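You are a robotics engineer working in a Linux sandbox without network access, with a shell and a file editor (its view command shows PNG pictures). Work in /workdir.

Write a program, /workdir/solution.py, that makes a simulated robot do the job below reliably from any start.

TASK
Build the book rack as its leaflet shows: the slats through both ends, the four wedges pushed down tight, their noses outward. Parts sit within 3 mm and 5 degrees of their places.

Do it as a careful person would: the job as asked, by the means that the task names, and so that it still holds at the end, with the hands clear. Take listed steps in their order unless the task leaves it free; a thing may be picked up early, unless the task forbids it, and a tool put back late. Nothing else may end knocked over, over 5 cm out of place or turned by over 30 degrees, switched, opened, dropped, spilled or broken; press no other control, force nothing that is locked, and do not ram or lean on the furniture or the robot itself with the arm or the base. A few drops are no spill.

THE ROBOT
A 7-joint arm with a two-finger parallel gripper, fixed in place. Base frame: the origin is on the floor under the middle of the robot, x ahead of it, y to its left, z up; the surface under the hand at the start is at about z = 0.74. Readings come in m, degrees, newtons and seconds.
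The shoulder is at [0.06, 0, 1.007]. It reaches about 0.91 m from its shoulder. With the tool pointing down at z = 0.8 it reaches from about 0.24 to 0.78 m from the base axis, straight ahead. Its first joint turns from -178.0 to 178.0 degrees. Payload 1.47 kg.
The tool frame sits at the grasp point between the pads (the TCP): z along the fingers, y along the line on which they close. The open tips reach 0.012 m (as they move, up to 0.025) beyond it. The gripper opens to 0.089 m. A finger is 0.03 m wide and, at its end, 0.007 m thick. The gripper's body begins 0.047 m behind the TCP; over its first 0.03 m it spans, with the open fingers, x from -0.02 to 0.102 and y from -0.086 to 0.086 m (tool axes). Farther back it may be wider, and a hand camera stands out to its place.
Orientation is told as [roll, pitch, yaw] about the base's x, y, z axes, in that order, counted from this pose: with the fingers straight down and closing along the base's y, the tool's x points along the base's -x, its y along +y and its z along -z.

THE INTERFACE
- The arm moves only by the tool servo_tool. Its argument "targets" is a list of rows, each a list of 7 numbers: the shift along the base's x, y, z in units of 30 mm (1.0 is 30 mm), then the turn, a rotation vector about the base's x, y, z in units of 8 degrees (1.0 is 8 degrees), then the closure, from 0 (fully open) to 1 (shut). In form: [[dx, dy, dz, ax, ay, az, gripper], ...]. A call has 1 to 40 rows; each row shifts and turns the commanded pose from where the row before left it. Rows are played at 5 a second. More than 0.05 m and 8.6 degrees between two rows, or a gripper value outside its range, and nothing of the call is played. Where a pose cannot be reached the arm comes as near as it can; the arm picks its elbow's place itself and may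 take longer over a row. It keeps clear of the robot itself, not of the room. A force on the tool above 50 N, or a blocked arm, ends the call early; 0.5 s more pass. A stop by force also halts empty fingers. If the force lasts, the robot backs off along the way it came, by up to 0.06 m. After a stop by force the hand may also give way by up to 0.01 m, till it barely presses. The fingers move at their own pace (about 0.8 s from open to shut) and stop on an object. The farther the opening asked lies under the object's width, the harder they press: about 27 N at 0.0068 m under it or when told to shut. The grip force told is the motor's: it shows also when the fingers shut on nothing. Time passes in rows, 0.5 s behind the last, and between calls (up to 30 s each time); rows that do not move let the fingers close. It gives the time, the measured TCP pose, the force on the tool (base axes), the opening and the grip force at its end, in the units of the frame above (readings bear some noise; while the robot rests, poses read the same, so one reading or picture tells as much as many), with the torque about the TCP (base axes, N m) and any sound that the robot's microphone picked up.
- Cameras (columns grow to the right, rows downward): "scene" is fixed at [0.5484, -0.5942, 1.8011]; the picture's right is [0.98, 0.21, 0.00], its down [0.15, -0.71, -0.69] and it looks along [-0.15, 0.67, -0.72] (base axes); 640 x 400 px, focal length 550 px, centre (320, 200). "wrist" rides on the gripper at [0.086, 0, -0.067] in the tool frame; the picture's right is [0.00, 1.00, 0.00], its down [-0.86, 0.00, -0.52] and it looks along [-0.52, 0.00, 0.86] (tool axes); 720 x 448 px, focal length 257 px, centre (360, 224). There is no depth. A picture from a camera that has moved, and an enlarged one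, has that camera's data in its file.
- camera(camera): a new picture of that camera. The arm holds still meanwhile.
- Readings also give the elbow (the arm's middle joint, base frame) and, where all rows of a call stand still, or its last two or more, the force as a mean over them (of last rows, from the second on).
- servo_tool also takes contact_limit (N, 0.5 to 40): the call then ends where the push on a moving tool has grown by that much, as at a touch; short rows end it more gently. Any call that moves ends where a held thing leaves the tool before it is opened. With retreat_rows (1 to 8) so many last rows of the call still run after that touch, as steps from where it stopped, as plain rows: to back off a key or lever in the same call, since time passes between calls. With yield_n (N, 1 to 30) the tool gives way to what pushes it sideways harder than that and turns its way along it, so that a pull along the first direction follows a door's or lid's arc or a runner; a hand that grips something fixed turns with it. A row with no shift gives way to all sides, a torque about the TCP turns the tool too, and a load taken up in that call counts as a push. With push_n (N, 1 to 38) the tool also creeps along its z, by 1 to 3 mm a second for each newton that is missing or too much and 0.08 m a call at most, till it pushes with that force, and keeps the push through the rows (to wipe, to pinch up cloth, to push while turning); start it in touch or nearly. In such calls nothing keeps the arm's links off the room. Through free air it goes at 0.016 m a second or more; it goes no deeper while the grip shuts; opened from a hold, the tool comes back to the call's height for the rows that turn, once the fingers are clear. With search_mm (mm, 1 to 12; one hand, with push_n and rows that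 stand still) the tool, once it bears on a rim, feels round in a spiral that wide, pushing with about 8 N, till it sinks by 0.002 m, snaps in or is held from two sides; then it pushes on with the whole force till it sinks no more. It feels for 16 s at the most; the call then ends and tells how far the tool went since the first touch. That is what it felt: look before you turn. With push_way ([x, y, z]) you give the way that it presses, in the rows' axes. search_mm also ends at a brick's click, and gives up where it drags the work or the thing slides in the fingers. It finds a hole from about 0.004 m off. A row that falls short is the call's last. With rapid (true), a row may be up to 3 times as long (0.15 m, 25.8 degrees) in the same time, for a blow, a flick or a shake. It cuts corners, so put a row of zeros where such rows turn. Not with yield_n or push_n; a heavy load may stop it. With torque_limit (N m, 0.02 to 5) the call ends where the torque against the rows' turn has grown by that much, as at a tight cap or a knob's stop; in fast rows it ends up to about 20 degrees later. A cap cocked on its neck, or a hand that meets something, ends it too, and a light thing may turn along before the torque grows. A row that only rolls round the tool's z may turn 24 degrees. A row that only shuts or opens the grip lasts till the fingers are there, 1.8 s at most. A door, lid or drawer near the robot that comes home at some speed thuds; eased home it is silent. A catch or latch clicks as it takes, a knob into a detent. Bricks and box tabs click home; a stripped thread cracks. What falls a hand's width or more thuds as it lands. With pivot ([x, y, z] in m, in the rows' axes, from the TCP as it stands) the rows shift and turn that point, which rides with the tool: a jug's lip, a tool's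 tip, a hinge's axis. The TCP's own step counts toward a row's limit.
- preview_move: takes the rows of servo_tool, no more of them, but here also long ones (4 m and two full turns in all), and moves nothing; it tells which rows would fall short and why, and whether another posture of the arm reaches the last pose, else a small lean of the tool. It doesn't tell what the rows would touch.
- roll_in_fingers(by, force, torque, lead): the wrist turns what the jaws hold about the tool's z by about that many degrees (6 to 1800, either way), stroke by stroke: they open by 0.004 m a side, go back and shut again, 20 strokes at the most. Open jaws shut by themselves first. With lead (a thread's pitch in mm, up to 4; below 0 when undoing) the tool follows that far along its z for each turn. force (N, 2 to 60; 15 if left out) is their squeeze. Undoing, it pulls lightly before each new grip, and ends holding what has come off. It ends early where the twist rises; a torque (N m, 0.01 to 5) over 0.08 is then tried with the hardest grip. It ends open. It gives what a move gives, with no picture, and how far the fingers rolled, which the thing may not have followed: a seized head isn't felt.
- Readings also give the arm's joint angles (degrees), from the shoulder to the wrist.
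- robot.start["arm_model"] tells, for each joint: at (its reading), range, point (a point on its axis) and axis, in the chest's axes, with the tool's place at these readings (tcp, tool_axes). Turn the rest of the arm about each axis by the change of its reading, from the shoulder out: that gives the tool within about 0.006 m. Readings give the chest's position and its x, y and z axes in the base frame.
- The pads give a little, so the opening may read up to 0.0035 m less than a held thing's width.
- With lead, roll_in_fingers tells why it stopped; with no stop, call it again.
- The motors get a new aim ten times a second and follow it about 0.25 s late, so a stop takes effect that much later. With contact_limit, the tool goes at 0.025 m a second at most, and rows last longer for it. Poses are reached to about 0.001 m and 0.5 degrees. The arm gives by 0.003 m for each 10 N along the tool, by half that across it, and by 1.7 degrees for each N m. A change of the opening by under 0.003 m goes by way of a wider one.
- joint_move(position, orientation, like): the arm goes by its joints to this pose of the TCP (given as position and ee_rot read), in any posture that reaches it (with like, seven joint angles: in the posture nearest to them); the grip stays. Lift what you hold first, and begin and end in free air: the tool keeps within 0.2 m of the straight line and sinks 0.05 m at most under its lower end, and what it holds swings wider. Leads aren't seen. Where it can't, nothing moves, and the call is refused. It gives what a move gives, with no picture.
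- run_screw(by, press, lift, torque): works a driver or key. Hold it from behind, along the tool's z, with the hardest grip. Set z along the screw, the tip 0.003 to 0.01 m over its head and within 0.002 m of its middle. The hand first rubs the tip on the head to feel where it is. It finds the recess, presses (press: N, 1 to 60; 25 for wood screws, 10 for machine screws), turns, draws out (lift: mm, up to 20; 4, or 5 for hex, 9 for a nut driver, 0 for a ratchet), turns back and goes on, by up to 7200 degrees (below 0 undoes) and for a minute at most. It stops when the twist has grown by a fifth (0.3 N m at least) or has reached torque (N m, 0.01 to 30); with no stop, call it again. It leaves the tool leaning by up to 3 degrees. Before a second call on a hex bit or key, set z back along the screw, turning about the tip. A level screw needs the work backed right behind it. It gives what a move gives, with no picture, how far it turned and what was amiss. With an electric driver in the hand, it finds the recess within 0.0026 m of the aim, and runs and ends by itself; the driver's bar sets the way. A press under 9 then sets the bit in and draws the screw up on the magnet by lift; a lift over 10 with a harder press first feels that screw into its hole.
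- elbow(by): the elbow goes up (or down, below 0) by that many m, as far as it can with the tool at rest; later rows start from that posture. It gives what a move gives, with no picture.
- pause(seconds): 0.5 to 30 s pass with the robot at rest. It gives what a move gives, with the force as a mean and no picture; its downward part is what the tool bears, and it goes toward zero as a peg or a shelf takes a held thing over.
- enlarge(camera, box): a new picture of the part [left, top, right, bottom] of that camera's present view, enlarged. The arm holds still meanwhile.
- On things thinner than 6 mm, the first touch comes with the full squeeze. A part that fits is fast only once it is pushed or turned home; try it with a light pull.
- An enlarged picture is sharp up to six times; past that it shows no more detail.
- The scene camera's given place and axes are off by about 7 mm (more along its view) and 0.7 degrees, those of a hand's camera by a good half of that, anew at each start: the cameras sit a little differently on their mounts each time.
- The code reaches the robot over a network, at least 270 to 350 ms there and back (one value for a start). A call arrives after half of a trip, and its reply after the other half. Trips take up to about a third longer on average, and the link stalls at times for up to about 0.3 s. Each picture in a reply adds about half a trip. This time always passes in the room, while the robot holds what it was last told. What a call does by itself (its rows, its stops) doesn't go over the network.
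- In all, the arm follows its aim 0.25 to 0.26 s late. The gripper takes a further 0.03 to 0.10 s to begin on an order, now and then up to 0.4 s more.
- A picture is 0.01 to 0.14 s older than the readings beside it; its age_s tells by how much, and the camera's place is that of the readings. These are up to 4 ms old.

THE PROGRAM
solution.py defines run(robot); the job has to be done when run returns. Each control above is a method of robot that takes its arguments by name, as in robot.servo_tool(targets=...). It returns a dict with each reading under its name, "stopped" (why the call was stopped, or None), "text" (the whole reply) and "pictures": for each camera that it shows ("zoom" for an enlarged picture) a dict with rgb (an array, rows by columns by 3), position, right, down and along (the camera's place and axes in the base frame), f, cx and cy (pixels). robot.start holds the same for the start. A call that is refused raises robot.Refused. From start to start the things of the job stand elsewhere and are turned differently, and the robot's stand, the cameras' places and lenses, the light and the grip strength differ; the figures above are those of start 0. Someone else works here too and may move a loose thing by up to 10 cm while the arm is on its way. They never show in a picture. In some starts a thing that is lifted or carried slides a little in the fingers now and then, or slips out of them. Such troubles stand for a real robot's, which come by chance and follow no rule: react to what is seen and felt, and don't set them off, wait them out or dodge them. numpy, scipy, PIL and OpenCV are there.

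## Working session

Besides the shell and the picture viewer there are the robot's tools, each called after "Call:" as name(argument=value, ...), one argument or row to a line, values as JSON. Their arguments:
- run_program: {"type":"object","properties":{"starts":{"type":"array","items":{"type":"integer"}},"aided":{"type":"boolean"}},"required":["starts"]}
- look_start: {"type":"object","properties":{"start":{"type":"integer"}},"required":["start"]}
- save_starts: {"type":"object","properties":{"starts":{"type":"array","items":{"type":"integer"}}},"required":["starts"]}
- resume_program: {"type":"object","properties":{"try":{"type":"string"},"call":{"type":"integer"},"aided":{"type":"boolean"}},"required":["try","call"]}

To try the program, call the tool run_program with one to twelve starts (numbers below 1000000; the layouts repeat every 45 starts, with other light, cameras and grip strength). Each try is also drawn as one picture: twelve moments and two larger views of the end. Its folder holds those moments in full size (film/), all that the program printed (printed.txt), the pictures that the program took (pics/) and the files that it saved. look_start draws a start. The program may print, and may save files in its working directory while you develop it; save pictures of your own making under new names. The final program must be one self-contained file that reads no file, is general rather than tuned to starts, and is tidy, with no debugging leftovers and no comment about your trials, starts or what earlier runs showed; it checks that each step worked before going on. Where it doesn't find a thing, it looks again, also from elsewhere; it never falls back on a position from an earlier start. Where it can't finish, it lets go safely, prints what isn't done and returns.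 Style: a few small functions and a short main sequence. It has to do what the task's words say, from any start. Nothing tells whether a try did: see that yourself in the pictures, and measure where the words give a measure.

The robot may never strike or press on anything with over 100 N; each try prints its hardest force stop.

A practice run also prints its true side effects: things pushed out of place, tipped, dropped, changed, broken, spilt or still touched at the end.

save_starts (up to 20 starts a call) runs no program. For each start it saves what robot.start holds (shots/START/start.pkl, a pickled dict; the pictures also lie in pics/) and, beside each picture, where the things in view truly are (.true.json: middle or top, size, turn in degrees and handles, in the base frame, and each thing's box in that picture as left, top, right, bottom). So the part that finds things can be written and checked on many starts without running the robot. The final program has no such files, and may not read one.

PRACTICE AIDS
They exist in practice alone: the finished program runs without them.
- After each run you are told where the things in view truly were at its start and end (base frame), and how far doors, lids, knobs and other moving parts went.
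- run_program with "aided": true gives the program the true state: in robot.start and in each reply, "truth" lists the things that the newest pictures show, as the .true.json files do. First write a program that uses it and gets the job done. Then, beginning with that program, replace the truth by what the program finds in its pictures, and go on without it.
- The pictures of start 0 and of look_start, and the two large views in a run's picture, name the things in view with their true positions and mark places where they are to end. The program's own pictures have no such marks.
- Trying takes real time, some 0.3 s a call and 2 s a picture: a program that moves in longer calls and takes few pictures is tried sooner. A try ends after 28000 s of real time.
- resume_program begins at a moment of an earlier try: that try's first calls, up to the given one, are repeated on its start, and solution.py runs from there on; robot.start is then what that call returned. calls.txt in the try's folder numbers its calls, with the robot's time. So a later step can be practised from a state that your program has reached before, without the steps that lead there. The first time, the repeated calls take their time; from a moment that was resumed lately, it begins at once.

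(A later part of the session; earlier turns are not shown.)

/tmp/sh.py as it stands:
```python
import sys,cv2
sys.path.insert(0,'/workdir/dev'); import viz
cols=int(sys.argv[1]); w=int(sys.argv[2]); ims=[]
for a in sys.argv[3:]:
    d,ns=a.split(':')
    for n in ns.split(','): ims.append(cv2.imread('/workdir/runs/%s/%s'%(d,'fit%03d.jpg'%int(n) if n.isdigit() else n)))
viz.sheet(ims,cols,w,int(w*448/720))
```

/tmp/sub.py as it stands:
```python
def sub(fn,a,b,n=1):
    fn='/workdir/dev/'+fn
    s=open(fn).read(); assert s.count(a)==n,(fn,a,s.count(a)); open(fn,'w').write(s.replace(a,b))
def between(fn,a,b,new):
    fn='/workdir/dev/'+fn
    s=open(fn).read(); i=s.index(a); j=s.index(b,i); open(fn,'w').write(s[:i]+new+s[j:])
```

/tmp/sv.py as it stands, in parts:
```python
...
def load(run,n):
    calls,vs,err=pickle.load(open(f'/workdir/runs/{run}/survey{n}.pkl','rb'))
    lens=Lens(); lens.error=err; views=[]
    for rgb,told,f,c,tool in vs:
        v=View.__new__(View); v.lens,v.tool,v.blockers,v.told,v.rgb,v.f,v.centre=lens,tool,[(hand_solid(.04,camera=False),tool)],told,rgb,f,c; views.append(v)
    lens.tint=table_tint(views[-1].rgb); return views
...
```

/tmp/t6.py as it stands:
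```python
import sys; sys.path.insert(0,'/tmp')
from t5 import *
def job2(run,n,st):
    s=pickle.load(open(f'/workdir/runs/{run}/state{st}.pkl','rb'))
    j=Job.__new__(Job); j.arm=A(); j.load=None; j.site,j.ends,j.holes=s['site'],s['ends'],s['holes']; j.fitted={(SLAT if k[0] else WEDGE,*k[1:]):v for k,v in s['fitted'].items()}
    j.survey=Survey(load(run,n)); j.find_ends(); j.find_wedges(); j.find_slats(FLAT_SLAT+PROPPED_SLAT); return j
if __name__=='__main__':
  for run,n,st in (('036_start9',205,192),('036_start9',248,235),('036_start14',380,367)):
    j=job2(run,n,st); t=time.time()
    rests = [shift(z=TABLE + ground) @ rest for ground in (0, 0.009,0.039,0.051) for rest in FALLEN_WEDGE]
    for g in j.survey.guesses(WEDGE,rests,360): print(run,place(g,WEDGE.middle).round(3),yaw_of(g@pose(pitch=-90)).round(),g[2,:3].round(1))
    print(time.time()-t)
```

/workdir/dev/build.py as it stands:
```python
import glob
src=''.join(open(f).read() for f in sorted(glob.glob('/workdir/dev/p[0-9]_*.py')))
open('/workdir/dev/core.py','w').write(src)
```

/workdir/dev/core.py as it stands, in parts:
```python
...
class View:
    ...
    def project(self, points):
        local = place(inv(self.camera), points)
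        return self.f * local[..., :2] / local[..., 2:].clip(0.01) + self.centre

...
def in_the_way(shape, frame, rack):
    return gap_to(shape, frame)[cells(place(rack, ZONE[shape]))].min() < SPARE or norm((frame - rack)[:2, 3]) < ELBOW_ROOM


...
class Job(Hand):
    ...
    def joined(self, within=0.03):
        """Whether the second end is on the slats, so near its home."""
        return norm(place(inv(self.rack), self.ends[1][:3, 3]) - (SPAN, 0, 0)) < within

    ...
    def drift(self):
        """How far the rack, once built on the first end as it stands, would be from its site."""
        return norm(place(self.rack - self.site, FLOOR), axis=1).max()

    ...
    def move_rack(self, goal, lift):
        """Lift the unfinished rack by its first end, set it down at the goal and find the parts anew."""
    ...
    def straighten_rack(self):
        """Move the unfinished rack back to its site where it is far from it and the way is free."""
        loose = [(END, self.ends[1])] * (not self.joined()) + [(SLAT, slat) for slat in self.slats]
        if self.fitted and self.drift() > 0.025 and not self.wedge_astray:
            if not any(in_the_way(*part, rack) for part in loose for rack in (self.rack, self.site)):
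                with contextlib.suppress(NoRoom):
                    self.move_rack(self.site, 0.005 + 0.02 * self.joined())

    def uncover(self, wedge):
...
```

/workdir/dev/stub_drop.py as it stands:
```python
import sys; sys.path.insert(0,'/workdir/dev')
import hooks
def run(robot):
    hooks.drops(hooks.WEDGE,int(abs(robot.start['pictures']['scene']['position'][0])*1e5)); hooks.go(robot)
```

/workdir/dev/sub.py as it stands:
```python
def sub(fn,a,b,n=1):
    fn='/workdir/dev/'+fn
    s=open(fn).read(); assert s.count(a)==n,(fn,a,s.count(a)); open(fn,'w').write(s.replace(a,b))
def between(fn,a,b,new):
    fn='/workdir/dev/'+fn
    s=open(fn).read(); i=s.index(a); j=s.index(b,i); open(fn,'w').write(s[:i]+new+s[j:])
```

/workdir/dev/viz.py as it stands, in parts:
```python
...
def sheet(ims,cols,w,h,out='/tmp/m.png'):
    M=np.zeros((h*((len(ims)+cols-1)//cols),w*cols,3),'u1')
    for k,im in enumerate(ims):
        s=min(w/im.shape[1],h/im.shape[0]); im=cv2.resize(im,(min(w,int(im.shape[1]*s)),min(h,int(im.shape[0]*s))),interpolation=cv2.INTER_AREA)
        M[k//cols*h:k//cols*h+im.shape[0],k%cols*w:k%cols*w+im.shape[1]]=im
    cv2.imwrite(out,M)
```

```bash
cd /workdir/runs; f(){ grep -v "route\|let_go\|cream\|study_wedge\|carry\|fit.* 0\.[012]" | sed 's/wedge 0/0/g;s/studied.*\[/studied [/' | cut -c1-160; }; cat 048_start94/log.txt | f | head -48
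```

```text
resume 045_start94 622 1446.6 1446.6
> look_around 0 c0
   c3 t1453 joint 0 {} at [ 98.9 523.6 1090.1] [0.1, 22.2, -135.0] F [0.6, -0.2, -0.4]  w 0.0402  [81.8, -3.6, 9.9, 106.5, -17.5, 62.7, 53.0]
   survey end 0.40 end 0.41 end 0.40 end 0.41 end 0.17 end 0.15 end 0.16 end 0.15 end 0.41 end 0.41 end 0.15 end 0.15 end 0.14 end 0.15 end 0.19 holder 0.54 boa
   ends [487.7 412.5 741.4 0. 0. 140.7] [350.2 524.5 741.5 0. 0. -39.4] slats wedges 0
> fit_wedge 1 1 c13
 > retrieve_wedge c17
  > find_fallen_wedge c17
   studied [334.6 572.8 767.3 4.1 75. 26.2]
  > uncover [334.6 572.8 767.3 4.1 75. 26.2] c26
   > move_rack [556.9 372.5 741.4 0. 0. 140.7] 0.03 c26
    > pick an end [487.7 412.5 741.4 0. 0. 140.7] c26
   held: width 0.0179 grip 25.7 [ 0. -0. 83. 180. 0. -90.]
   c35 t1549 servo 16 {} at [557.5 373.2 854.2] [0.1, -0.1, -129.1] F [-0.5, -0.1, -5.7]  w 0.0179  
   c38 t1554 servo 4 {'cont': 3} at [556.9 372.9 825.1] [-0.3, 0.2, -129.0] F [0.8, 0.9, -3.4]  w 0.0179 stopped in row 4: TOUCH 
    > look_around 0 c40
   survey end 0.40 end 0.07 end 0.39 end 0.40 end 0.21 end 0.15 end 0.16 end 0.19 end 0.07 end 0.39 end 0.15 end 0.19 end 0.16 end 0.16 end 0.15 holder 0.54 boa
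   ends [556.6 372.3 740.8 0. 0. 141.1] [418.9 484.3 740.9 0. 0. -38.8] slats wedges 0
  > find_fallen_wedge c53
   studied [334.7 573. 767.5 0.4 74.8 22.6]
  > park_wedge [334.7 573. 766.3 0. 75. 22.1] c60
   > pick a wedge [334.7 573. 766.3 0. 75. 22.1] c60
   held: width 0.0118 grip 26.4 [ -5.9 -0.  0.5 -180. -75. -180. ]
   > put [ 272.1 603.6 766.4 0. 75. -179. ] c68
   c73 t1656 servo 4 {'cont': 3} at [278. 604.4 766.8] [-0.2, 0.1, -179.0] F [-0.5, 0.0, -0.2]  w 0.0118 stopped in row 4: TOUCH 
   studied [ 273.3 604.8 767.7 1.7 75.1 -177.6]
  > pick a wedge [ 273.3 604.8 766.3 0. 75. -179.4] c87
   held: width 0.012 grip 25.6 [ -1.8 -0.  2.7 -180. -30. -180. ]
  > stow [515.1 30.1 814.5 0. 0. 150.3] c94
   > feed [515.1 30.1 847.5 0. 0. 150.3] c98
   c103 t1724 servo 6 {'cont': 3} at [518.2 29.5 844.3] [-0.2, -30.3, 150.4] F [-0.6, 0.0, 0.9]  w 0.012 stopped in row 4: TOUCH 
   c104 t1726 servo 6 {'push': 2} at [517. 27.3 843.2] [-0.4, -30.3, 150.4] F [0.5, 1.7, 0.0]  w 0.012  
   c105 t1728 servo 4 {'cont': 3} at [517.4 27.1 834.9] [-0.2, -30.3, 150.4] F [0.3, -0.2, 0.4]  w 0.012  
   c106 t1730 servo 4 {'cont': 3} at [517.2 27.4 824.8] [-0.3, -30.3, 150.4] F [0.2, 0.6, -0.3]  w 0.012  
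 > move_rack [480. 424. 740. 0. 0. 141.] 0.025 c108
  > pick an end [556.6 372.3 740.8 0. 0. 141.1] c108
   held: width 0.0179 grip 25.7 [ 0. -0. 83. 180. 0. -90.]
   c117 t1752 servo 7 {} at [558.2 372.4 848.2] [0.4, -0.1, -129.6] F [-0.6, 0.4, -5.5]  w 0.0179  
   c118 t1756 servo 19 {} at [481.1 423.3 848.9] [0.1, -0.2, -129.0] F [-0.1, -0.1, -5.2]  w 0.0179  
   c120 t1760 servo 4 {'cont': 3} at [480.5 424.2 823.6] [-0.8, -0.2, -129.0] F [0.3, 0.5, -2.6]  w 0.0179 stopped in row 4: TOUCH 
  > look_around 0 c122
   survey end 0.41 end 0.12 end 0.41 end 0.43 end 0.41 end 0.19 end 0.16 end 0.14 end 0.11 end 0.43 end 0.19 end 0.15 end 0.15 end 0.14 end 0.16 holder 0.52 boa
   ends [480.5 423.6 741.2 0. 0. 140.9] [343. 535.5 741.3 0. 0. -39. ] slats wedges 1
 > pick a wedge [514.6 27.8 814.6 0. 0. 150.2] c135
   fit 9 a 0.69 off [-1.9 -1.4 0.3 -0. -0. 0. ] pose [516.9 28.1 815. -0. -0. 150.2]
   held: width 0.0121 grip 25.9 [-23. 0. -2. 180. 0. -0.]
 > insert_wedge 1 1 c142
   fit 12 a 0.68 off [ 0.5 -0.2 -1. -0.1 -5.6 0. ] pose [334.4 586.7 895.6 -0.1 -5.5 140.9]
```

```bash
cd /workdir/dev; python3 - <<'E'
from sub import *
sub('p7_job.py','''        if self.fitted and self.drift() > 0.025 and not self.wedge_astray:
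            if not any(in_the_way(*part, rack) for part in loose for rack in (self.rack, self.site)):
                with contextlib.suppress(NoRoom):
                    self.move_rack(self.site, 0.005 + 0.02 * self.joined())
''','''        if not self.fitted or self.wedge_astray or any(in_the_way(*part, self.site) for part in loose):
            return
        if self.drift() > 0.025:
            with contextlib.suppress(NoRoom):
                self.move_rack(self.site, 0.005 + 0.02 * self.joined())
''')
E
python3 build.py; cp stub_drop.py ../solution.py; cp core.py /tmp/core_049.py
```

```text
(no output)
```

Call:
run_program(
  starts=[102,103,104,105,106,107,108,109,135,136,137,141],
)

```text
start 102: the program ran to its end; ended at 2216 s after 921 calls; force stops 0; side effects: none; picture: runs/049_start102/film.png
truly, at the start (base frame, m): rack end middle [0.332, 0.421, 0.802], turned 170.0 degrees; rack end middle [0.454, 0.219, 0.811], turned 129.0 degrees; slat middle [0.104, 0.626, 0.767], turned 24.0 degrees; slat middle [0.091, 0.388, 0.751], turned 134.0 degrees; wedge middle [0.482, 0.067, 0.782], turned -50.0 degrees; wedge middle [0.525, 0.102, 0.782], turned -50.0 degrees; wedge middle [0.567, 0.137, 0.782], turned -50.0 degrees; wedge middle [0.609, 0.172, 0.782], turned -50.0 degrees; wedge board middle [0.516, 0.183, 0.759], turned -50.0 degrees
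truly, at the end (base frame, m): rack end middle [0.254, 0.332, 0.802], turned -155.0 degrees; rack end middle [0.416, 0.408, 0.802], turned -155.0 degrees; slat middle [0.321, 0.4, 0.785], turned 25.0 degrees; slat middle [0.349, 0.34, 0.785], turned 25.0 degrees; wedge middle [0.249, 0.294, 0.793], turned -155.0 degrees; wedge middle [0.221, 0.353, 0.793], turned -155.0 degrees; wedge middle [0.421, 0.447, 0.793], turned 25.0 degrees; wedge middle [0.449, 0.386, 0.793], turned 25.0 degrees; book rack leaflet middle [0.561, 0.641, 0.873], turned -40.0 degrees; wedge board middle [0.512, 0.181, 0.759], turned -52.0 degrees
the first wedge: dropped on purpose
the first wedge: a wedge is not to be seen
the second wedge: dropped on purpose
the third wedge: dropped on purpose
the fourth wedge: dropped on purpose
the fourth wedge: the fingers missed a wedge
The rack is built.

start 103: the program ran to its end; ended at 1889 s after 847 calls; force stops 0; side effects: none; picture: runs/049_start103/film.png
truly, at the start (base frame, m): rack end middle [0.324, 0.29, 0.802], turned 50.0 degrees; rack end middle [0.551, 0.197, 0.807], turned -147.0 degrees; slat middle [0.241, 0.528, 0.755], turned 143.0 degrees; slat middle [0.37, 0.559, 0.752], turned 134.0 degrees; wedge middle [0.648, 0.018, 0.782], turned -35.0 degrees; wedge middle [0.68, 0.063, 0.782], turned -35.0 degrees; wedge middle [0.712, 0.108, 0.782], turned -35.0 degrees; wedge middle [0.743, 0.153, 0.782], turned -35.0 degrees
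truly, at the end (base frame, m): rack end middle [0.329, 0.328, 0.802], turned 18.0 degrees; rack end middle [0.498, 0.383, 0.802], turned -162.0 degrees; slat middle [0.404, 0.387, 0.785], turned -162.0 degrees; slat middle [0.424, 0.324, 0.785], turned 18.0 degrees; wedge middle [0.319, 0.291, 0.793], turned -162.0 degrees; wedge middle [0.299, 0.353, 0.793], turned -162.0 degrees; wedge middle [0.509, 0.42, 0.793], turned 18.0 degrees; wedge middle [0.529, 0.358, 0.793], turned 18.0 degrees; wedge board middle [0.651, 0.135, 0.759], turned -34.0 degrees; book rack leaflet middle [0.602, 0.685, 0.873], turned -40.0 degrees
the first wedge: dropped on purpose
the first wedge: the hand cannot get at a wedge
the second wedge: dropped on purpose
the third wedge: dropped on purpose
the fourth wedge: dropped on purpose
The rack is built.

start 104: the program ran to its end; ended at 1979 s after 716 calls; force stops 0; side effects: none; picture: runs/049_start104/film.png
truly, at the start (base frame, m): rack end middle [0.299, 0.319, 0.802], turned -46.0 degrees; rack end middle [0.41, 0.223, 0.802], turned 53.0 degrees; slat middle [0.219, 0.488, 0.746], turned -131.0 degrees; slat middle [0.156, 0.555, 0.767], turned 43.0 degrees; wedge middle [0.568, 0.033, 0.782], turned -49.0 degrees; wedge middle [0.61, 0.069, 0.782], turned -49.0 degrees; wedge middle [0.651, 0.105, 0.782], turned -49.0 degrees; wedge middle [0.693, 0.141, 0.782], turned -49.0 degrees; slat board middle [0.128, 0.586, 0.75], turned -47.0 degrees; duster middle [-0.08, 0.696, 0.758], its own corners [[-0.081, 0.784, 0.741], [0.032, 0.729, 0.753], [-0.126, 0.564, 0.741], [-0.185, 0.742, 0.741]], 34% lying open; orange t-shirt middle [0.081, 0.826, 0.783], its own corners (two of the hem, then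 the upper outer ends) [[0.154, 0.766, 0.744], [0.062, 0.821, 0.742], [0.228, 0.86, 0.752], [0.08, 0.733, 0.741]], the middle of its top edge [0.026, 0.927, 0.744], 12% lying open
truly, at the end (base frame, m): rack end middle [0.299, 0.319, 0.802], turned -46.0 degrees; rack end middle [0.389, 0.511, 0.802], turned -48.0 degrees; slat middle [0.424, 0.423, 0.783], turned 132.0 degrees; slat middle [0.472, 0.465, 0.783], turned 131.0 degrees; wedge middle [0.405, 0.426, 0.746], turned -55.0 degrees; wedge middle [0.609, 0.069, 0.782], turned -49.0 degrees; wedge middle [0.651, 0.105, 0.782], turned -49.0 degrees; wedge middle [0.693, 0.141, 0.782], turned -49.0 degrees; book rack leaflet middle [0.553, 0.634, 0.873], turned -52.0 degrees
the first end: an end is not where it was
the second slat: it slipped out of the fingers
the second slat: the fingers missed a slat
the second slat: it slipped out of the fingers
the second slat: it slipped out of the fingers
the second slat: the fingers missed a slat
the second slat: it slipped out of the fingers
the first wedge: dropped on purpose
the first wedge: a wedge is not to be seen
the first wedge: a wedge is not to be seen
the first wedge: a wedge is not to be seen
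the first wedge: a wedge is not to be seen
the first wedge: a wedge is not to be seen
the first wedge: a wedge is not to be seen
Not done: the first wedge, the second wedge, the second end, the third wedge, the fourth wedge, tightening the wedges

start 105: the program ran to its end; ended at 1954 s after 888 calls; force stops 0; side effects: none; picture: runs/049_start105/film.png
truly, at the start (base frame, m): rack end middle [0.415, 0.313, 0.802], turned -22.0 degrees; rack end middle [0.49, 0.104, 0.811], turned 173.0 degrees; slat middle [0.08, 0.602, 0.767], turned 45.0 degrees; slat middle [0.235, 0.54, 0.753], turned -101.0 degrees; wedge middle [0.568, 0.037, 0.782], turned -37.0 degrees; wedge middle [0.601, 0.081, 0.782], turned -37.0 degrees; wedge middle [0.634, 0.125, 0.782], turned -37.0 degrees; wedge middle [0.668, 0.168, 0.782], turned -37.0 degrees; wedge board middle [0.575, 0.158, 0.759], turned -37.0 degrees
truly, at the end (base frame, m): rack end middle [0.329, 0.252, 0.802], turned -96.0 degrees; rack end middle [0.346, 0.429, 0.802], turned -96.0 degrees; slat middle [0.305, 0.344, 0.785], turned 84.0 degrees; slat middle [0.37, 0.337, 0.785], turned -96.0 degrees; wedge middle [0.359, 0.227, 0.793], turned -96.0 degrees; wedge middle [0.294, 0.234, 0.793], turned -96.0 degrees; wedge middle [0.316, 0.453, 0.793], turned 84.0 degrees; wedge middle [0.381, 0.447, 0.793], turned 84.0 degrees; book rack leaflet middle [0.591, 0.603, 0.873], turned -43.0 degrees; slat board middle [0.109, 0.572, 0.75], turned -45.0 degrees
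the first wedge: dropped on purpose
the first wedge: the hand cannot get at a wedge
the second wedge: dropped on purpose
the third wedge: dropped on purpose
the fourth wedge: dropped on purpose
The rack is built.

start 106: the program ran to its end; ended at 1708 s after 749 calls; force stops 0; side effects: none; picture: runs/049_start106/film.png
truly, at the start (base frame, m): rack end middle [0.349, 0.523, 0.802], turned 61.0 degrees; rack end middle [0.528, 0.426, 0.802], turned 96.0 degrees; slat middle [0.113, 0.63, 0.767], turned 44.0 degrees; slat middle [0.254, 0.315, 0.746], turned 108.0 degrees; wedge middle [0.579, 0.034, 0.782], turned -49.0 degrees; wedge middle [0.62, 0.07, 0.782], turned -49.0 degrees; wedge middle [0.662, 0.106, 0.782], turned -49.0 degrees; wedge middle [0.703, 0.142, 0.782], turned -49.0 degrees; wedge board middle [0.61, 0.15, 0.759], turned -49.0 degrees
truly, at the end (base frame, m): rack end middle [0.49, 0.386, 0.802], turned 63.0 degrees; rack end middle [0.409, 0.228, 0.802], turned 63.0 degrees; slat middle [0.42, 0.322, 0.785], turned 63.0 degrees; slat middle [0.479, 0.292, 0.785], turned -117.0 degrees; wedge middle [0.429, 0.193, 0.793], turned -117.0 degrees; wedge middle [0.37, 0.223, 0.793], turned -117.0 degrees; wedge middle [0.47, 0.42, 0.793], turned 63.0 degrees; wedge middle [0.529, 0.39, 0.793], turned 63.0 degrees; book rack leaflet middle [0.614, 0.678, 0.873], turned -36.0 degrees; wedge board middle [0.608, 0.149, 0.759], turned -50.0 degrees
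the second slat: the slat is not home
the first wedge: dropped on purpose
the second wedge: dropped on purpose
the third wedge: dropped on purpose
the fourth wedge: dropped on purpose
The rack is built.

start 107: the program ran to its end; ended at 1717 s after 778 calls; force stops 0; side effects: none; picture: runs/049_start107/film.png
truly, at the start (base frame, m): rack end middle [0.377, 0.424, 0.802], turned 123.0 degrees; rack end middle [0.404, 0.219, 0.811], turned -133.0 degrees; slat middle [0.066, 0.594, 0.767], turned 71.0 degrees; slat middle [0.146, 0.567, 0.767], turned 71.0 degrees; wedge middle [0.443, 0.095, 0.782], turned -51.0 degrees; wedge middle [0.486, 0.13, 0.782], turned -51.0 degrees; wedge middle [0.528, 0.164, 0.782], turned -51.0 degrees; wedge middle [0.571, 0.199, 0.782], turned -51.0 degrees; slat board middle [0.106, 0.58, 0.75], turned -19.0 degrees
truly, at the end (base frame, m): rack end middle [0.26, 0.428, 0.802], turned -174.0 degrees; rack end middle [0.437, 0.447, 0.802], turned -174.0 degrees; slat middle [0.345, 0.47, 0.785], turned 6.0 degrees; slat middle [0.352, 0.404, 0.785], turned 6.0 degrees; wedge middle [0.455, 0.481, 0.794], turned 6.0 degrees; wedge middle [0.506, 0.421, 0.774], turned 1.0 degrees; wedge board middle [0.478, 0.211, 0.759], turned -51.0 degrees; book rack leaflet middle [0.448, 0.768, 0.873], turned -51.0 degrees
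the first wedge: dropped on purpose
the second wedge: dropped on purpose
the third wedge: dropped on purpose
the fourth wedge: dropped on purpose
the fourth wedge: the hand cannot get at a wedge
the fourth wedge: the hand cannot get at a wedge
the fourth wedge: the hand cannot get at a wedge
the fourth wedge: the hand cannot get at a wedge
the fourth wedge: the hand cannot get at a wedge
the fourth wedge: the hand cannot get at a wedge
Not done: the fourth wedge, tightening the wedges

start 108: the program ran to its end; ended at 1583 s after 600 calls; force stops 0; side effects: book wedge0 on the floor; picture: runs/049_start108/film.png
truly, at the start (base frame, m): rack end middle [0.488, 0.451, 0.802], turned 165.0 degrees; rack end middle [0.594, 0.309, 0.811], turned -5.0 degrees; slat middle [0.204, 0.467, 0.746], turned 34.0 degrees; slat middle [0.118, 0.595, 0.767], turned 48.0 degrees; wedge middle [0.549, 0.097, 0.782], turned -42.0 degrees; wedge middle [0.586, 0.138, 0.782], turned -42.0 degrees; wedge middle [0.622, 0.179, 0.782], turned -42.0 degrees; wedge middle [0.659, 0.22, 0.782], turned -42.0 degrees; slat board middle [0.087, 0.623, 0.75], turned -42.0 degrees
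truly, at the end (base frame, m): rack end middle [0.341, 0.26, 0.802], turned -107.0 degrees; rack end middle [0.594, 0.309, 0.811], turned -5.0 degrees; slat middle [0.396, 0.337, 0.783], turned 74.0 degrees; slat middle [0.337, 0.355, 0.783], turned 72.0 degrees; wedge middle [0.586, 0.138, 0.782], turned -42.0 degrees; wedge middle [0.622, 0.179, 0.782], turned -42.0 degrees; wedge middle [0.659, 0.22, 0.782], turned -42.0 degrees; wedge board middle [0.566, 0.216, 0.759], turned -42.0 degrees
the first wedge: dropped on purpose
the first wedge: a wedge is not to be seen
the first wedge: a wedge is not to be seen
the first wedge: a wedge is not to be seen
the first wedge: a wedge is not to be seen
the first wedge: a wedge is not to be seen
the first wedge: a wedge is not to be seen
Not done: the first wedge, the second wedge, the second end, the third wedge, the fourth wedge, tightening the wedges

start 109: the program ran to its end; ended at 2127 s after 878 calls; force stops 0; side effects: none; picture: runs/049_start109/film.png
truly, at the start (base frame, m): rack end middle [0.355, 0.41, 0.802], turned -125.0 degrees; rack end middle [0.452, 0.145, 0.807], turned 158.0 degrees; slat middle [0.15, 0.6, 0.767], turned 45.0 degrees; slat middle [0.28, 0.322, 0.746], turned -38.0 degrees; wedge middle [0.61, 0.036, 0.782], turned -41.0 degrees; wedge middle [0.646, 0.077, 0.782], turned -41.0 degrees; wedge middle [0.682, 0.118, 0.782], turned -41.0 degrees; wedge middle [0.719, 0.16, 0.782], turned -41.0 degrees; slat board middle [0.18, 0.571, 0.75], turned -45.0 degrees
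truly, at the end (base frame, m): rack end middle [0.55, 0.336, 0.802], turned -40.0 degrees; rack end middle [0.413, 0.45, 0.802], turned -40.0 degrees; slat middle [0.46, 0.368, 0.785], turned -40.0 degrees; slat middle [0.503, 0.419, 0.785], turned -40.0 degrees; wedge middle [0.587, 0.347, 0.793], turned -40.0 degrees; wedge middle [0.545, 0.297, 0.793], turned -40.0 degrees; wedge middle [0.376, 0.439, 0.793], turned 140.0 degrees; wedge middle [0.418, 0.489, 0.793], turned 140.0 degrees; book rack leaflet middle [0.602, 0.684, 0.873], turned -47.0 degrees; slat board middle [0.18, 0.571, 0.75], turned -45.0 degrees
the first wedge: dropped on purpose
the second wedge: dropped on purpose
the second wedge: the fingers met something on their way to a wedge
the second wedge: the fingers met something on their way to a wedge
the third wedge: dropped on purpose
the fourth wedge: dropped on purpose
The rack is built.

start 135: the program ran to its end; ended at 2007 s after 927 calls; force stops 0; side effects: none; picture: runs/049_start135/film.png
truly, at the start (base frame, m): rack end middle [0.343, 0.425, 0.802], turned 143.0 degrees; rack end middle [0.633, 0.235, 0.807], turned 41.0 degrees; slat middle [0.137, 0.558, 0.767], turned 55.0 degrees; slat middle [0.205, 0.51, 0.767], turned 55.0 degrees; wedge middle [0.565, 0.005, 0.782], turned -51.0 degrees; wedge middle [0.608, 0.04, 0.782], turned -51.0 degrees; wedge middle [0.651, 0.075, 0.782], turned -51.0 degrees; wedge middle [0.694, 0.109, 0.782], turned -51.0 degrees; slat board middle [0.171, 0.534, 0.75], turned -35.0 degrees; duster middle [-0.045, 0.661, 0.758], its own corners [[-0.045, 0.749, 0.741], [0.067, 0.693, 0.753], [-0.091, 0.529, 0.741], [-0.149, 0.707, 0.741]], 34% lying open
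truly, at the end (base frame, m): rack end middle [0.416, 0.213, 0.802], turned 101.0 degrees; rack end middle [0.381, 0.387, 0.802], turned 101.0 degrees; slat middle [0.366, 0.294, 0.785], turned 101.0 degrees; slat middle [0.431, 0.307, 0.785], turned 101.0 degrees; wedge middle [0.453, 0.199, 0.793], turned -79.0 degrees; wedge middle [0.388, 0.186, 0.793], turned -79.0 degrees; wedge middle [0.344, 0.402, 0.793], turned 101.0 degrees; wedge middle [0.41, 0.415, 0.793], turned 101.0 degrees; book rack leaflet middle [0.53, 0.646, 0.873], turned -50.0 degrees; slat board middle [0.171, 0.534, 0.75], turned -35.0 degrees
the first slat: it slipped out of the fingers
the second slat: it slipped out of the fingers
the first wedge: dropped on purpose
the second wedge: dropped on purpose
the second wedge: it slipped out of the fingers
the second wedge: the wedge does not go into its hole
the third wedge: dropped on purpose
the fourth wedge: dropped on purpose
The rack is built.

start 136: the program ran to its end; ended at 2060 s after 956 calls; force stops 0; side effects: none; picture: runs/049_start136/film.png
truly, at the start (base frame, m): rack end middle [0.177, 0.428, 0.802], turned -74.0 degrees; rack end middle [0.4, 0.445, 0.802], turned -39.0 degrees; slat middle [0.064, 0.661, 0.767], turned 48.0 degrees; slat middle [0.127, 0.604, 0.767], turned 48.0 degrees; wedge middle [0.508, 0.146, 0.782], turned -56.0 degrees; wedge middle [0.553, 0.177, 0.782], turned -56.0 degrees; wedge middle [0.599, 0.207, 0.782], turned -56.0 degrees; wedge middle [0.645, 0.238, 0.782], turned -56.0 degrees; slat board middle [0.096, 0.633, 0.75], turned -42.0 degrees
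truly, at the end (base frame, m): rack end middle [0.359, 0.535, 0.802], turned 135.0 degrees; rack end middle [0.485, 0.41, 0.802], turned -45.0 degrees; slat middle [0.399, 0.449, 0.785], turned 135.0 degrees; slat middle [0.445, 0.496, 0.785], turned 135.0 degrees; wedge middle [0.523, 0.418, 0.793], turned -45.0 degrees; wedge middle [0.477, 0.371, 0.793], turned -45.0 degrees; wedge middle [0.32, 0.527, 0.793], turned 135.0 degrees; wedge middle [0.367, 0.574, 0.794], turned 135.0 degrees; book rack leaflet middle [0.513, 0.739, 0.873], turned -32.0 degrees; slat board middle [0.096, 0.633, 0.75], turned -42.0 degrees
the first wedge: dropped on purpose
the first wedge: the fingers met something on their way to a wedge
the second wedge: dropped on purpose
the third wedge: dropped on purpose
the third wedge: the wedge does not go into its hole
the fourth wedge: dropped on purpose
The rack is built.

start 137: the program ran to its end; ended at 1653 s after 755 calls; force stops 0; side effects: none; picture: runs/049_start137/film.png
truly, at the start (base frame, m): rack end middle [0.329, 0.512, 0.802], turned -45.0 degrees; rack end middle [0.434, 0.382, 0.802], turned 39.0 degrees; slat middle [0.055, 0.638, 0.767], turned 45.0 degrees; slat middle [0.15, 0.487, 0.746], turned 49.0 degrees; wedge middle [0.521, 0.027, 0.782], turned -40.0 degrees; wedge middle [0.557, 0.069, 0.782], turned -40.0 degrees; wedge middle [0.592, 0.111, 0.782], turned -40.0 degrees; wedge middle [0.628, 0.153, 0.782], turned -40.0 degrees
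truly, at the end (base frame, m): rack end middle [0.457, 0.368, 0.802], turned 27.0 degrees; rack end middle [0.298, 0.289, 0.802], turned 27.0 degrees; slat middle [0.363, 0.358, 0.785], turned 27.0 degrees; slat middle [0.392, 0.299, 0.785], turned 27.0 degrees; wedge middle [0.294, 0.25, 0.793], turned -153.0 degrees; wedge middle [0.264, 0.309, 0.793], turned -153.0 degrees; wedge middle [0.461, 0.408, 0.793], turned 27.0 degrees; wedge middle [0.491, 0.348, 0.793], turned 27.0 degrees; wedge board middle [0.533, 0.148, 0.759], turned -40.0 degrees; book rack leaflet middle [0.483, 0.751, 0.873], turned -38.0 degrees
the second slat: the slat is not home
the first wedge: dropped on purpose
the second wedge: dropped on purpose
the third wedge: dropped on purpose
the fourth wedge: dropped on purpose
The rack is built.

start 141: the program ran to its end; ended at 2555 s after 984 calls; force stops 0; side effects: none; picture: runs/049_start141/film.png
truly, at the start (base frame, m): rack end middle [0.188, 0.514, 0.802], turned 100.0 degrees; rack end middle [0.34, 0.422, 0.802], turned 123.0 degrees; slat middle [0.077, 0.749, 0.767], turned 46.0 degrees; slat middle [0.286, 0.688, 0.752], turned 127.0 degrees; wedge middle [0.523, 0.2, 0.782], turned -57.0 degrees; wedge middle [0.569, 0.23, 0.782], turned -57.0 degrees; wedge middle [0.615, 0.26, 0.782], turned -57.0 degrees; wedge middle [0.661, 0.29, 0.782], turned -57.0 degrees
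truly, at the end (base frame, m): rack end middle [0.188, 0.514, 0.802], turned 100.0 degrees; rack end middle [0.29, 0.351, 0.802], turned -148.0 degrees; slat middle [0.348, 0.426, 0.783], turned 32.0 degrees; slat middle [0.383, 0.37, 0.784], turned 32.0 degrees; wedge middle [0.505, 0.202, 0.791], turned -148.0 degrees; wedge middle [0.29, 0.312, 0.794], turned -148.0 degrees; wedge middle [0.488, 0.415, 0.746], turned -28.0 degrees; wedge middle [0.652, 0.289, 0.782], turned -58.0 degrees; wedge board middle [0.561, 0.311, 0.759], turned -58.0 degrees
the first wedge: dropped on purpose
the first wedge: it slipped out of the fingers
the first wedge: it slipped out of the fingers
the first wedge: it slipped out of the fingers
the first wedge: the wedges' holder is not where it was
the first wedge: it slipped out of the fingers
the second wedge: dropped on purpose
the second wedge: a wedge is not to be seen
the second wedge: a wedge is not to be seen
the second wedge: a wedge is not to be seen
the second wedge: a wedge is not to be seen
the second wedge: a wedge is not to be seen
the second wedge: a wedge is not to be seen
Not done: the second wedge, the second end, the third wedge, the fourth wedge, tightening the wedges
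```

```bash
cd /workdir/runs; f(){ grep -v "route\|let_go\|carry\|fit.* 0\.[012]\|^   ends\|survey" | sed 's/wedge 0/0/g' | cut -c1-170; }; for s in 104 141 107; do echo == $s; tac 049_start$s/log.txt | awk '{print} /DROP/{exit}' | tac | f | head -24; done; grep -B4 DROP 049_start108/log.txt | cut -c1-170; grep -A1 DROP 049_start108/log.txt | tail -1; grep -i "thud\|sound" 049_start108/log.txt | head -3
```

```text
== 104
   DROP at 0.75 [348.8 458.4 933.2 -0. -0.1 102.7]
PRINT the first wedge: dropped on purpose
> look_around 1 c334
> fit_0 -1 c347
   fit 49 an end 0.71 off [-0.4 -0.1 -0. 0. -0.1 -0.1] pose [388.7 511.3 741.7 0. -0.1 -48.3]
 > retrieve_wedge c351
  > find_fallen_wedge c351
   > study_wedge [0.3960494  0.42803482 0.7459    ] c351
   cream 624 c360
   > study_wedge [0.45195162 0.61196377 0.7909    ] c360
   cream 4052 c367
   > study_wedge [0.43595567 0.65995892 0.7459    ] c367
   cream 10193 c374
   > study_wedge [0.60404108 0.53195567 0.7909    ] c374
   cream 24164 c382
   > study_wedge [0.49994107 0.55598658 0.7579    ] c382
   cream 7542 c389
   > study_wedge [0.54796518 0.6200494  0.7579    ] c389
   cream 3867 c396
PRINT the first wedge: a wedge is not to be seen
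> look_around 2 c398
> fit_0 -1 c411
   fit 53 an end 0.71 off [-0.2 0.5 -0.1 0. -0.1 -0.2] pose [388.7 511.4 741.7 0. -0.1 -48.4]
 > retrieve_wedge c415
== 141
   DROP at 0.69 [482.5 370.4 860.1 -0. -0.3 93. ]
PRINT the second wedge: dropped on purpose
> look_around 1 c580
> fit_0 1 c593
 > retrieve_wedge c597
  > find_fallen_wedge c597
   > study_wedge [0.48397621 0.41994444 0.7459    ] c597
   cream 350 c607
   > study_wedge [0.45196021 0.38795451 0.7579    ] c607
   cream 286 c614
   > study_wedge [0.29204016 0.2599554  0.76050718] c614
   cream 0 c621
   > study_wedge [0.82798215 0.15605775 0.7909    ] c621
   cream 3625 c629
   > study_wedge [-0.07595984  0.6279554   0.76050718] c629
   cream 0 c638
   > study_wedge [0.51537468 0.45113932 0.75107905] c638
   cream 622 c646
PRINT the second wedge: a wedge is not to be seen
> look_around 2 c648
> fit_0 1 c661
 > retrieve_wedge c665
  > find_fallen_wedge c665
   > study_wedge [0.48328814 0.4112094  0.75107905] c665
== 107
   DROP at 0.81 [480.2 417.9 896.2 -0. 0.1 6.3]
PRINT the fourth wedge: dropped on purpose
> look_around 1 c622
> fit_wedge 1 1 c635
 > retrieve_wedge c639
  > find_fallen_wedge c639
   > study_wedge [0.48393999 0.42       0.79350718] c639
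   cream 1085 c646
   studied 0.39 0.33 0.64 0.30 0.20 0.25 0.27 0.30 [482.4 420.3 799.4 0. -23.7 1.2]
 > pick a wedge [482.4 420.3 799.4 0. -23.7 1.2] c646
PRINT the fourth wedge: the hand cannot get at a wedge
> look_around 2 c648
> fit_wedge 1 1 c661
 > retrieve_wedge c665
  > find_fallen_wedge c665
   > study_wedge [0.48393999 0.42       0.79350718] c665
   cream 1078 c672
   studied 0.40 0.31 0.65 0.30 0.24 0.26 0.28 0.28 [482.3 420.5 799.5 -0.1 -23.8 1.3]
 > pick a wedge [482.3 420.5 799.5 -0.1 -23.8 1.3] c672
PRINT the fourth wedge: the hand cannot get at a wedge
> look_around 3 c674
> fit_wedge 1 1 c687
   fit 111 an end 0.73 off [-0.6 -0.1 -0.1 0. -0.1 -0.1] pose [ 437.6 446.3 741.5 0. -0.1 -173.7]
 > retrieve_wedge c691
 > insert_wedge 0 -1 c176
  > carry [ 360.6 214.4 895.7 0. -0.1 -107.5] c176
   route z 857..894..894 goal [ 353.7 192.4 893.8 -287.5 0.1 -0. ] turn -66 bend 40
   c178 t357 servo 17 {} at [354.2 191.8 895.5] [0.1, 0.1, 72.7] F [0.4, 0.3, -0.8] [0.13, -0.02, 0.06] w 0.0201  heard: thud 
   DROP at 0.86 [ 360.6 214.4 895.7 0. -0.1 -107.5]
PRINT the first wedge: dropped on purpose
   c178 t357 servo 17 {} at [354.2 191.8 895.5] [0.1, 0.1, 72.7] F [0.4, 0.3, -0.8] [0.13, -0.02, 0.06] w 0.0201  heard: thud 
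```

```bash
cat > /tmp/t14.py <<'E'
import sys; sys.path.insert(0,'/tmp')
from t8 import *
ims=[]
for a in sys.argv[1:]:
    run,x,y,z=a.split(':'); p=np.array([x,y,z],float)
    ns=sorted(int(re.findall(r'(\d+)\.pkl',f)[0]) for f in glob.glob(f'/workdir/runs/{run}/survey*.pkl'))
    for v in load(run,ns[-1]):
        q=v.project(p).astype(int); im=np.pad(v.rgb,((200,200),(200,200),(0,0)))[q[1]+155:q[1]+245,q[0]+140:q[0]+260,::-1]
        ims.append(cv2.resize(im,(300,225),interpolation=cv2.INTER_CUBIC))
viz.sheet(ims,5,300,225)
E
rm -f /tmp/m.png; python3 /tmp/t14.py 049_start104:.405:.426:.746 049_start141:.488:.415:.746 049_start107:.506:.421:.774
```

```text
(no output)
```

View /tmp/m.png

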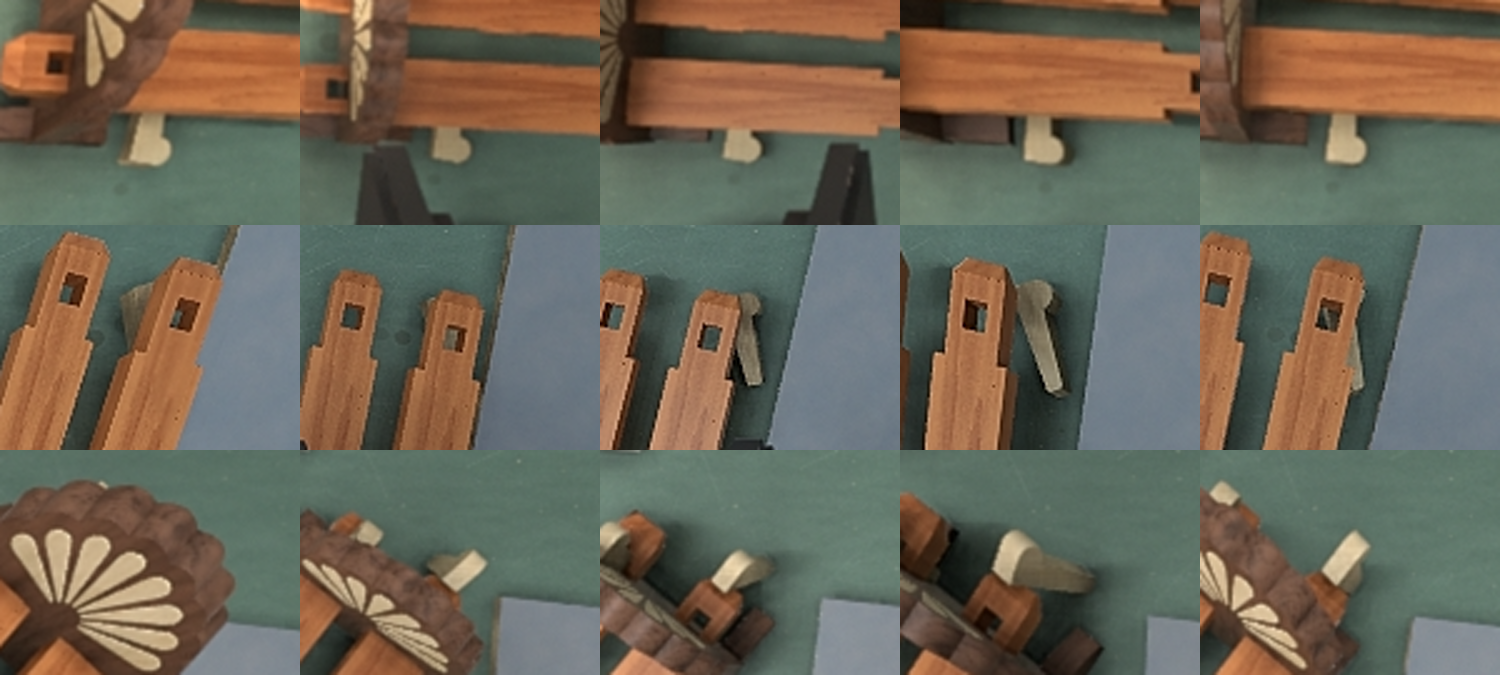

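```bash
cd /workdir/runs; f(){ grep -v "let_go\|fit.* 0\.[012]\|survey" | sed 's/wedge 0/0/g' | cut -c1-190; }; awk '/> fit_slat 1/{g=1} /> fit_wedge/{g=0} g' 049_start104/log.txt | f | head -110
```

```text
> fit_slat 1 c127
 > pick a slat [156.5 555.1 767.9 -0.6 -0.2 42.3] c127
  > free [156.5 555.1 767.9 -0.6 -0.2 42.3] c127
   route z 1090..1090..916 goal [167.5 565.3 887.1 42.3 -0.2 -0.6] turn 177 bend 0
   opening 40.3 -> 41.5 F 5.4
   held: width 0.0415 grip 5.4 [ 15. 0. 19.2 180. 0. 180. ]
 > carry [551.8 418.5 846.3 0. -8. 130.9] c134
   route z 803..913..867 goal [ 543.8 427.7 867.4 -229.1 -8.  0. ] turn -272 bend 98
   c136 t313 servo 40 {} at [268.8 535.3 829. ] [0.0, -3.9, -94.7] F [0.9, -0.5, 0.4]  w 0.0399 stopped in row 28: the held thing left the tool 
PRINT the second slat: it slipped out of the fingers
> look_around 1 c138
   ends [390.3 508.9 741.7 0. 0. -49.1] [299.1 318.3 741.9 0. 0. 133.6] slats [212.2 557.9 761.1 0.5 -1.7 125.3] wedges 4
> fit_slat 1 c151
 > park a slat [212.2 557.9 761.1 0.5 -1.7 125.3] c151
  > pick a slat [212.2 557.9 761.1 0.5 -1.7 125.3] c151
   > free [212.2 557.9 761.1 0.5 -1.7 125.3] c151
   route z 1090..1090..918 goal [222.6 543.5 881. -54.7 6.7 -0.5] turn 80 bend 0
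   opening 40.3 -> 40.0 F 1.0
   opening 40.7 -> 40.0 F 1.5
   opening 41.1 -> 41.7 F 0.8
   opening 40.3 -> 40.5 F 0.2
PRINT the second slat: the fingers missed a slat
> look_around 2 c163
   ends [390.4 508.9 741.5 0. 0. -49.1] [299.3 318.1 741.6 0. 0. 133.5] slats [209.9 556.4 762.2 -0.1 -1.8 125.7] wedges 4
> fit_slat 1 c176
 > park a slat [209.9 556.4 762.2 -0.1 -1.8 125.7] c176
  > pick a slat [209.9 556.4 762.2 -0.1 -1.8 125.7] c176
   > free [209.9 556.4 762.2 -0.1 -1.8 125.7] c176
   route z 1090..1090..918 goal [221.5 540.3 883.1 -54.3 11.8 0.1] turn 81 bend 0
   opening 40.3 -> 43.4 F 6.2
   held: width 0.0434 grip 6.2 [ 15.1 0. 24.5 180. 10. 180. ]
  > put [ 224. 472. 746. 0. 0. -133.] c183
   > carry [ 224. 472. 746. 0. 0. -133.] c183
   route z 805..805..784 goal [ 211. 458. 767.5 -133. 10.  0. ] turn -79 bend 40
   c184 t418 servo 2 {} at [222.4 540.5 806.8] [0.0, 11.7, -54.5] F [0.8, -0.4, -0.2]  w 0.0404 stopped in row 2: the held thing left the tool 
PRINT the second slat: it slipped out of the fingers
> look_around 3 c186
   ends [390.3 508.7 741.6 0. 0. -49. ] [299. 318.4 741.8 0. 0. 133.6] slats [206.7 551.9 760.8 -0.4 0.5 134. ] wedges 4
> fit_slat 1 c199
 > pick a slat [206.7 551.9 760.8 -0.4 0.5 134. ] c199
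  > free [206.7 551.9 760.8 -0.4 0.5 134. ] c199
   route z 1090..1090..916 goal [227.3 530.4 880.2 -46. -0.5 0.4] turn 89 bend 0
   opening 40.3 -> 39.9 F 0.5
   opening 40.7 -> 39.9 F 0.1
   opening 41.1 -> 43.2 F 4.1
   held: width 0.0432 grip 4.1 [ 30. 0. 19.2 180. 0. 180. ]
 > carry [552.1 418.8 846.6 0. -8. 131. ] c208
   route z 804..914..870 goal [ 534.3 439.2 869.7 -229. -8.  0. ] turn -183 bend 165
   c209 t473 servo 2 {} at [227.5 532.1 795. ] [0.2, 0.2, -46.1] F [-0.1, 1.4, 1.1]  w 0.0412 stopped in row 2: the held thing left the tool 
PRINT the second slat: it slipped out of the fingers
> look_around 4 c211
   ends [390.3 509. 741.5 0. 0. -49.1] [299.1 318.3 741.7 0. 0. 133.5] slats [206.1 551.6 760.4 0.3 0.6 132.8] wedges 4
> fit_slat 1 c224
 > pick a slat [206.1 551.6 760.4 0.3 0.6 132.8] c224
  > free [206.1 551.6 760.4 0.3 0.6 132.8] c224
   route z 1090..1090..916 goal [226.5 529.8 879.9 -47.2 -0.6 -0.3] turn 88 bend 0
   opening 40.3 -> 40.3 F 0.7
   opening 40.7 -> 40.3 F 0.5
   opening 41.1 -> 40.3 F 0.8
   opening 40.3 -> 40.3 F 0.7
PRINT the second slat: the fingers missed a slat
> look_around 5 c238
   ends [390.2 508.9 741.4 0. 0. -49.1] [299.1 318.1 741.5 0. 0. 133.6] slats [205.8 551.6 760.1 0.2 0.7 132.6] wedges 4
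> fit_slat 1 c251
 > pick a slat [205.8 551.6 760.1 0.2 0.7 132.6] c251
  > free [205.8 551.6 760.1 0.2 0.7 132.6] c251
   route z 1090..1090..916 goal [226. 529.8 879.6 -47.4 -0.7 -0.2] turn 88 bend 0
   opening 40.3 -> 39.5 F 3.9
   held: width 0.0395 grip 3.9 [ 30. 0. 19.2 180. 0. 180. ]
 > carry [551.8 418.8 846.4 0. -8. 130.9] c258
   route z 806..914..870 goal [ 534.1 439.2 869.6 -229.1 -8. -0. ] turn -181 bend 165
   c259 t579 servo 2 {} at [225.8 530.2 795.2] [0.0, -0.8, -47.7] F [-0.6, -0.3, 0.5]  w 0.04 stopped in row 2: the held thing left the tool 
PRINT the second slat: it slipped out of the fingers
> look_around 6 c261
   ends [390.4 508.8 741.5 0. 0. -48.9] [299. 318.5 741.6 0. 0. 133.6] slats [203.8 548.1 756.4 0.1 0.4 132.1] wedges 4
> fit_slat 1 c274
 > pick a slat [203.8 548.1 756.4 0.1 0.4 132.1] c274
  > free [203.8 548.1 756.4 0.1 0.4 132.1] c274
   route z 1090..1090..916 goal [213.8 537.1 875.7 -47.9 -0.4 -0.1] turn 87 bend 0
   opening 40.3 -> 42.1 F 4.6
   held: width 0.0421 grip 4.6 [ 15. 0. 19.2 180. 0. 180. ]
 > carry [552.1 419. 846.5 0. -8. 131.1] c281
   route z 803..912..868 goal [ 544.1 428.2 867.6 -228.9 -8.  0. ] turn -181 bend 184
   fit 38 a slat 0.70 off [-0.1 -0.1 1. -0. -0.3 -0. ] pose [523. 404.8 786.7 -0.1 -0.4 130.2]
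   base [-0.2 0.1 -0.7 2.3 -2. 1. ] w 0.0421 4.8 slat [-60.1 -1.1 1.2 -0. 0.8 0.3]
 > push_slat 1 0.06 c290
   ft [-0.8 0.3 -0.2 -3.4 -2.4 -0. ] w 0.0421 4.8 slat [-27.3 -1.4 0.3 -0. 0.7 0.4]
   bare 26.5
   ft [-0.1 -0.4 0.4 -2.1 -0.9 -1. ] w 0.0421 4.0 slat [-14.5 -1.2 0.2 0. -0.3 0.5]
   bare 13.8
   ft [-0.4 0.8 0.1 -0.3 4.2 -1. ] w 0.0421 4.5 slat [ 2.8 -0.7 -0.2 0. -0.1 0.5]
   bare -0.7
   route z 1090..1090..942 goal [ 408.2 488.5 941.6 -229.2 10.  0. ] turn 0 bend 90
> look_around 0 c306
   ends [388.7 510.6 741.7 0. 0. -48.2] [298.9 318.5 741.8 0. 0. 133.4] slats wedges 4
```

```bash
cd /workdir/runs; awk '/> fit_slat 1/{g=1} /> fit_wedge/{g=0} g' 049_start104/log.txt | grep "   fit \|survey" | cut -c1-150 | head -20; rm -f /tmp/m.png; python3 /tmp/sh.py 3 500 049_start104:30,31,32,33,34,35; python3 - <<'E'
import sys; sys.path.insert(0,'/tmp')
from t8 import *
ims=[]
for v in load('049_start104',151):
    q=v.project(np.array([.21,.557,.76])).astype(int); im=np.pad(v.rgb,((200,200),(200,200),(0,0)))[q[1]+110:q[1]+290,q[0]+100:q[0]+300,::-1]
    ims.append(cv2.resize(im,(300,270),interpolation=cv2.INTER_CUBIC))
a=cv2.imread('/tmp/m.png'); cv2.imwrite('/tmp/m.png',np.vstack([a,np.hstack(ims)]))
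E
```

```text
   fit 29 a slat 0.71 off [-0.4 0.2 0.7 0.2 0.5 0.1] pose [156.1 555. 768.5 -0.4 0.3 42.4]
   survey end 0.54 end 0.61 holder 0.45 slat 0.55 board 0.61 | t340
   fit 30 a slat 0.54 off [-0.4 0.1 2.9 0.1 0.2 -0.1] pose [212.1 558.2 764. -0.4 1.9 -54.8]
   survey end 0.54 end 0.59 holder 0.47 slat 0.57 board 0.60 | t394
   fit 31 a slat 0.54 off [-0.2 0.2 2.1 -0. -0.1 -0.1] pose [210.1 556.6 764.3 0. 1.6 -54.4]
   survey end 0.56 end 0.59 holder 0.49 slat 0.58 board 0.60 | t446
   fit 32 a slat 0.56 off [-0.8 0.3 2. -0. -0.2 0.1] pose [206.3 552.7 762.7 0.4 -0.7 -46. ]
   survey end 0.56 end 0.60 holder 0.49 slat 0.54 board 0.60 | t501
   fit 33 a slat 0.56 off [-1. 0.2 2.6 0.1 0.1 -0.2] pose [205.6 552.5 763. -0.2 -0.5 -47.5]
   survey end 0.56 end 0.61 holder 0.47 slat 0.53 board 0.60 | t557
   fit 34 a slat 0.54 off [-0.5 0.3 2.4 0.2 -0.3 -0.4] pose [205.6 552.2 762.5 -0.1 -0.9 -47.7]
   survey end 0.53 end 0.60 holder 0.46 slat 0.65 board 0.60 | t607
   fit 35 a slat 0.74 off [-0.9 -0. 1. 0.1 0.9 -0. ] pose [203.2 548.8 757.5 0.1 0.6 -47.9]
   fit 36 a slat 0.68 off [-0.9 -0. -6.5 0. -2.5 0.1] pose [552.7 419.1 839.4 -0.4 -10.6 131.1]
   fit 37 an end 0.79 off [-0.1 0.2 0. 0. -0. -0.7] pose [390.5 509.1 741.6 0. -0. -49.6]
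   fit 38 a slat 0.70 off [-0.1 -0.1 1. -0. -0.3 -0. ] pose [523. 404.8 786.7 -0.1 -0.4 130.2]
   fit 39 a slat 0.63 off [ 0.1 0. -0.4 0. -1. 0.1] pose [492.1 442.3 786.1 -0. -0.2 130.8]
   fit 40 a slat 0.60 off [-0. 0. -0. 0. 0.1 0. ] pose [483.8 451.9 786.2 -0. -0.1 130.8]
   fit 41 a slat 0.58 off [ 0. 0. 0.1 0. -0.2 -0. ] pose [471.8 465. 786.1 0. -0.3 130.8]
   fit 42 an end 0.74 off [ 0.7 0.2 0. 0. -0. 0.8] pose [389.2 510.8 741.6 0. -0. -48.3]
```

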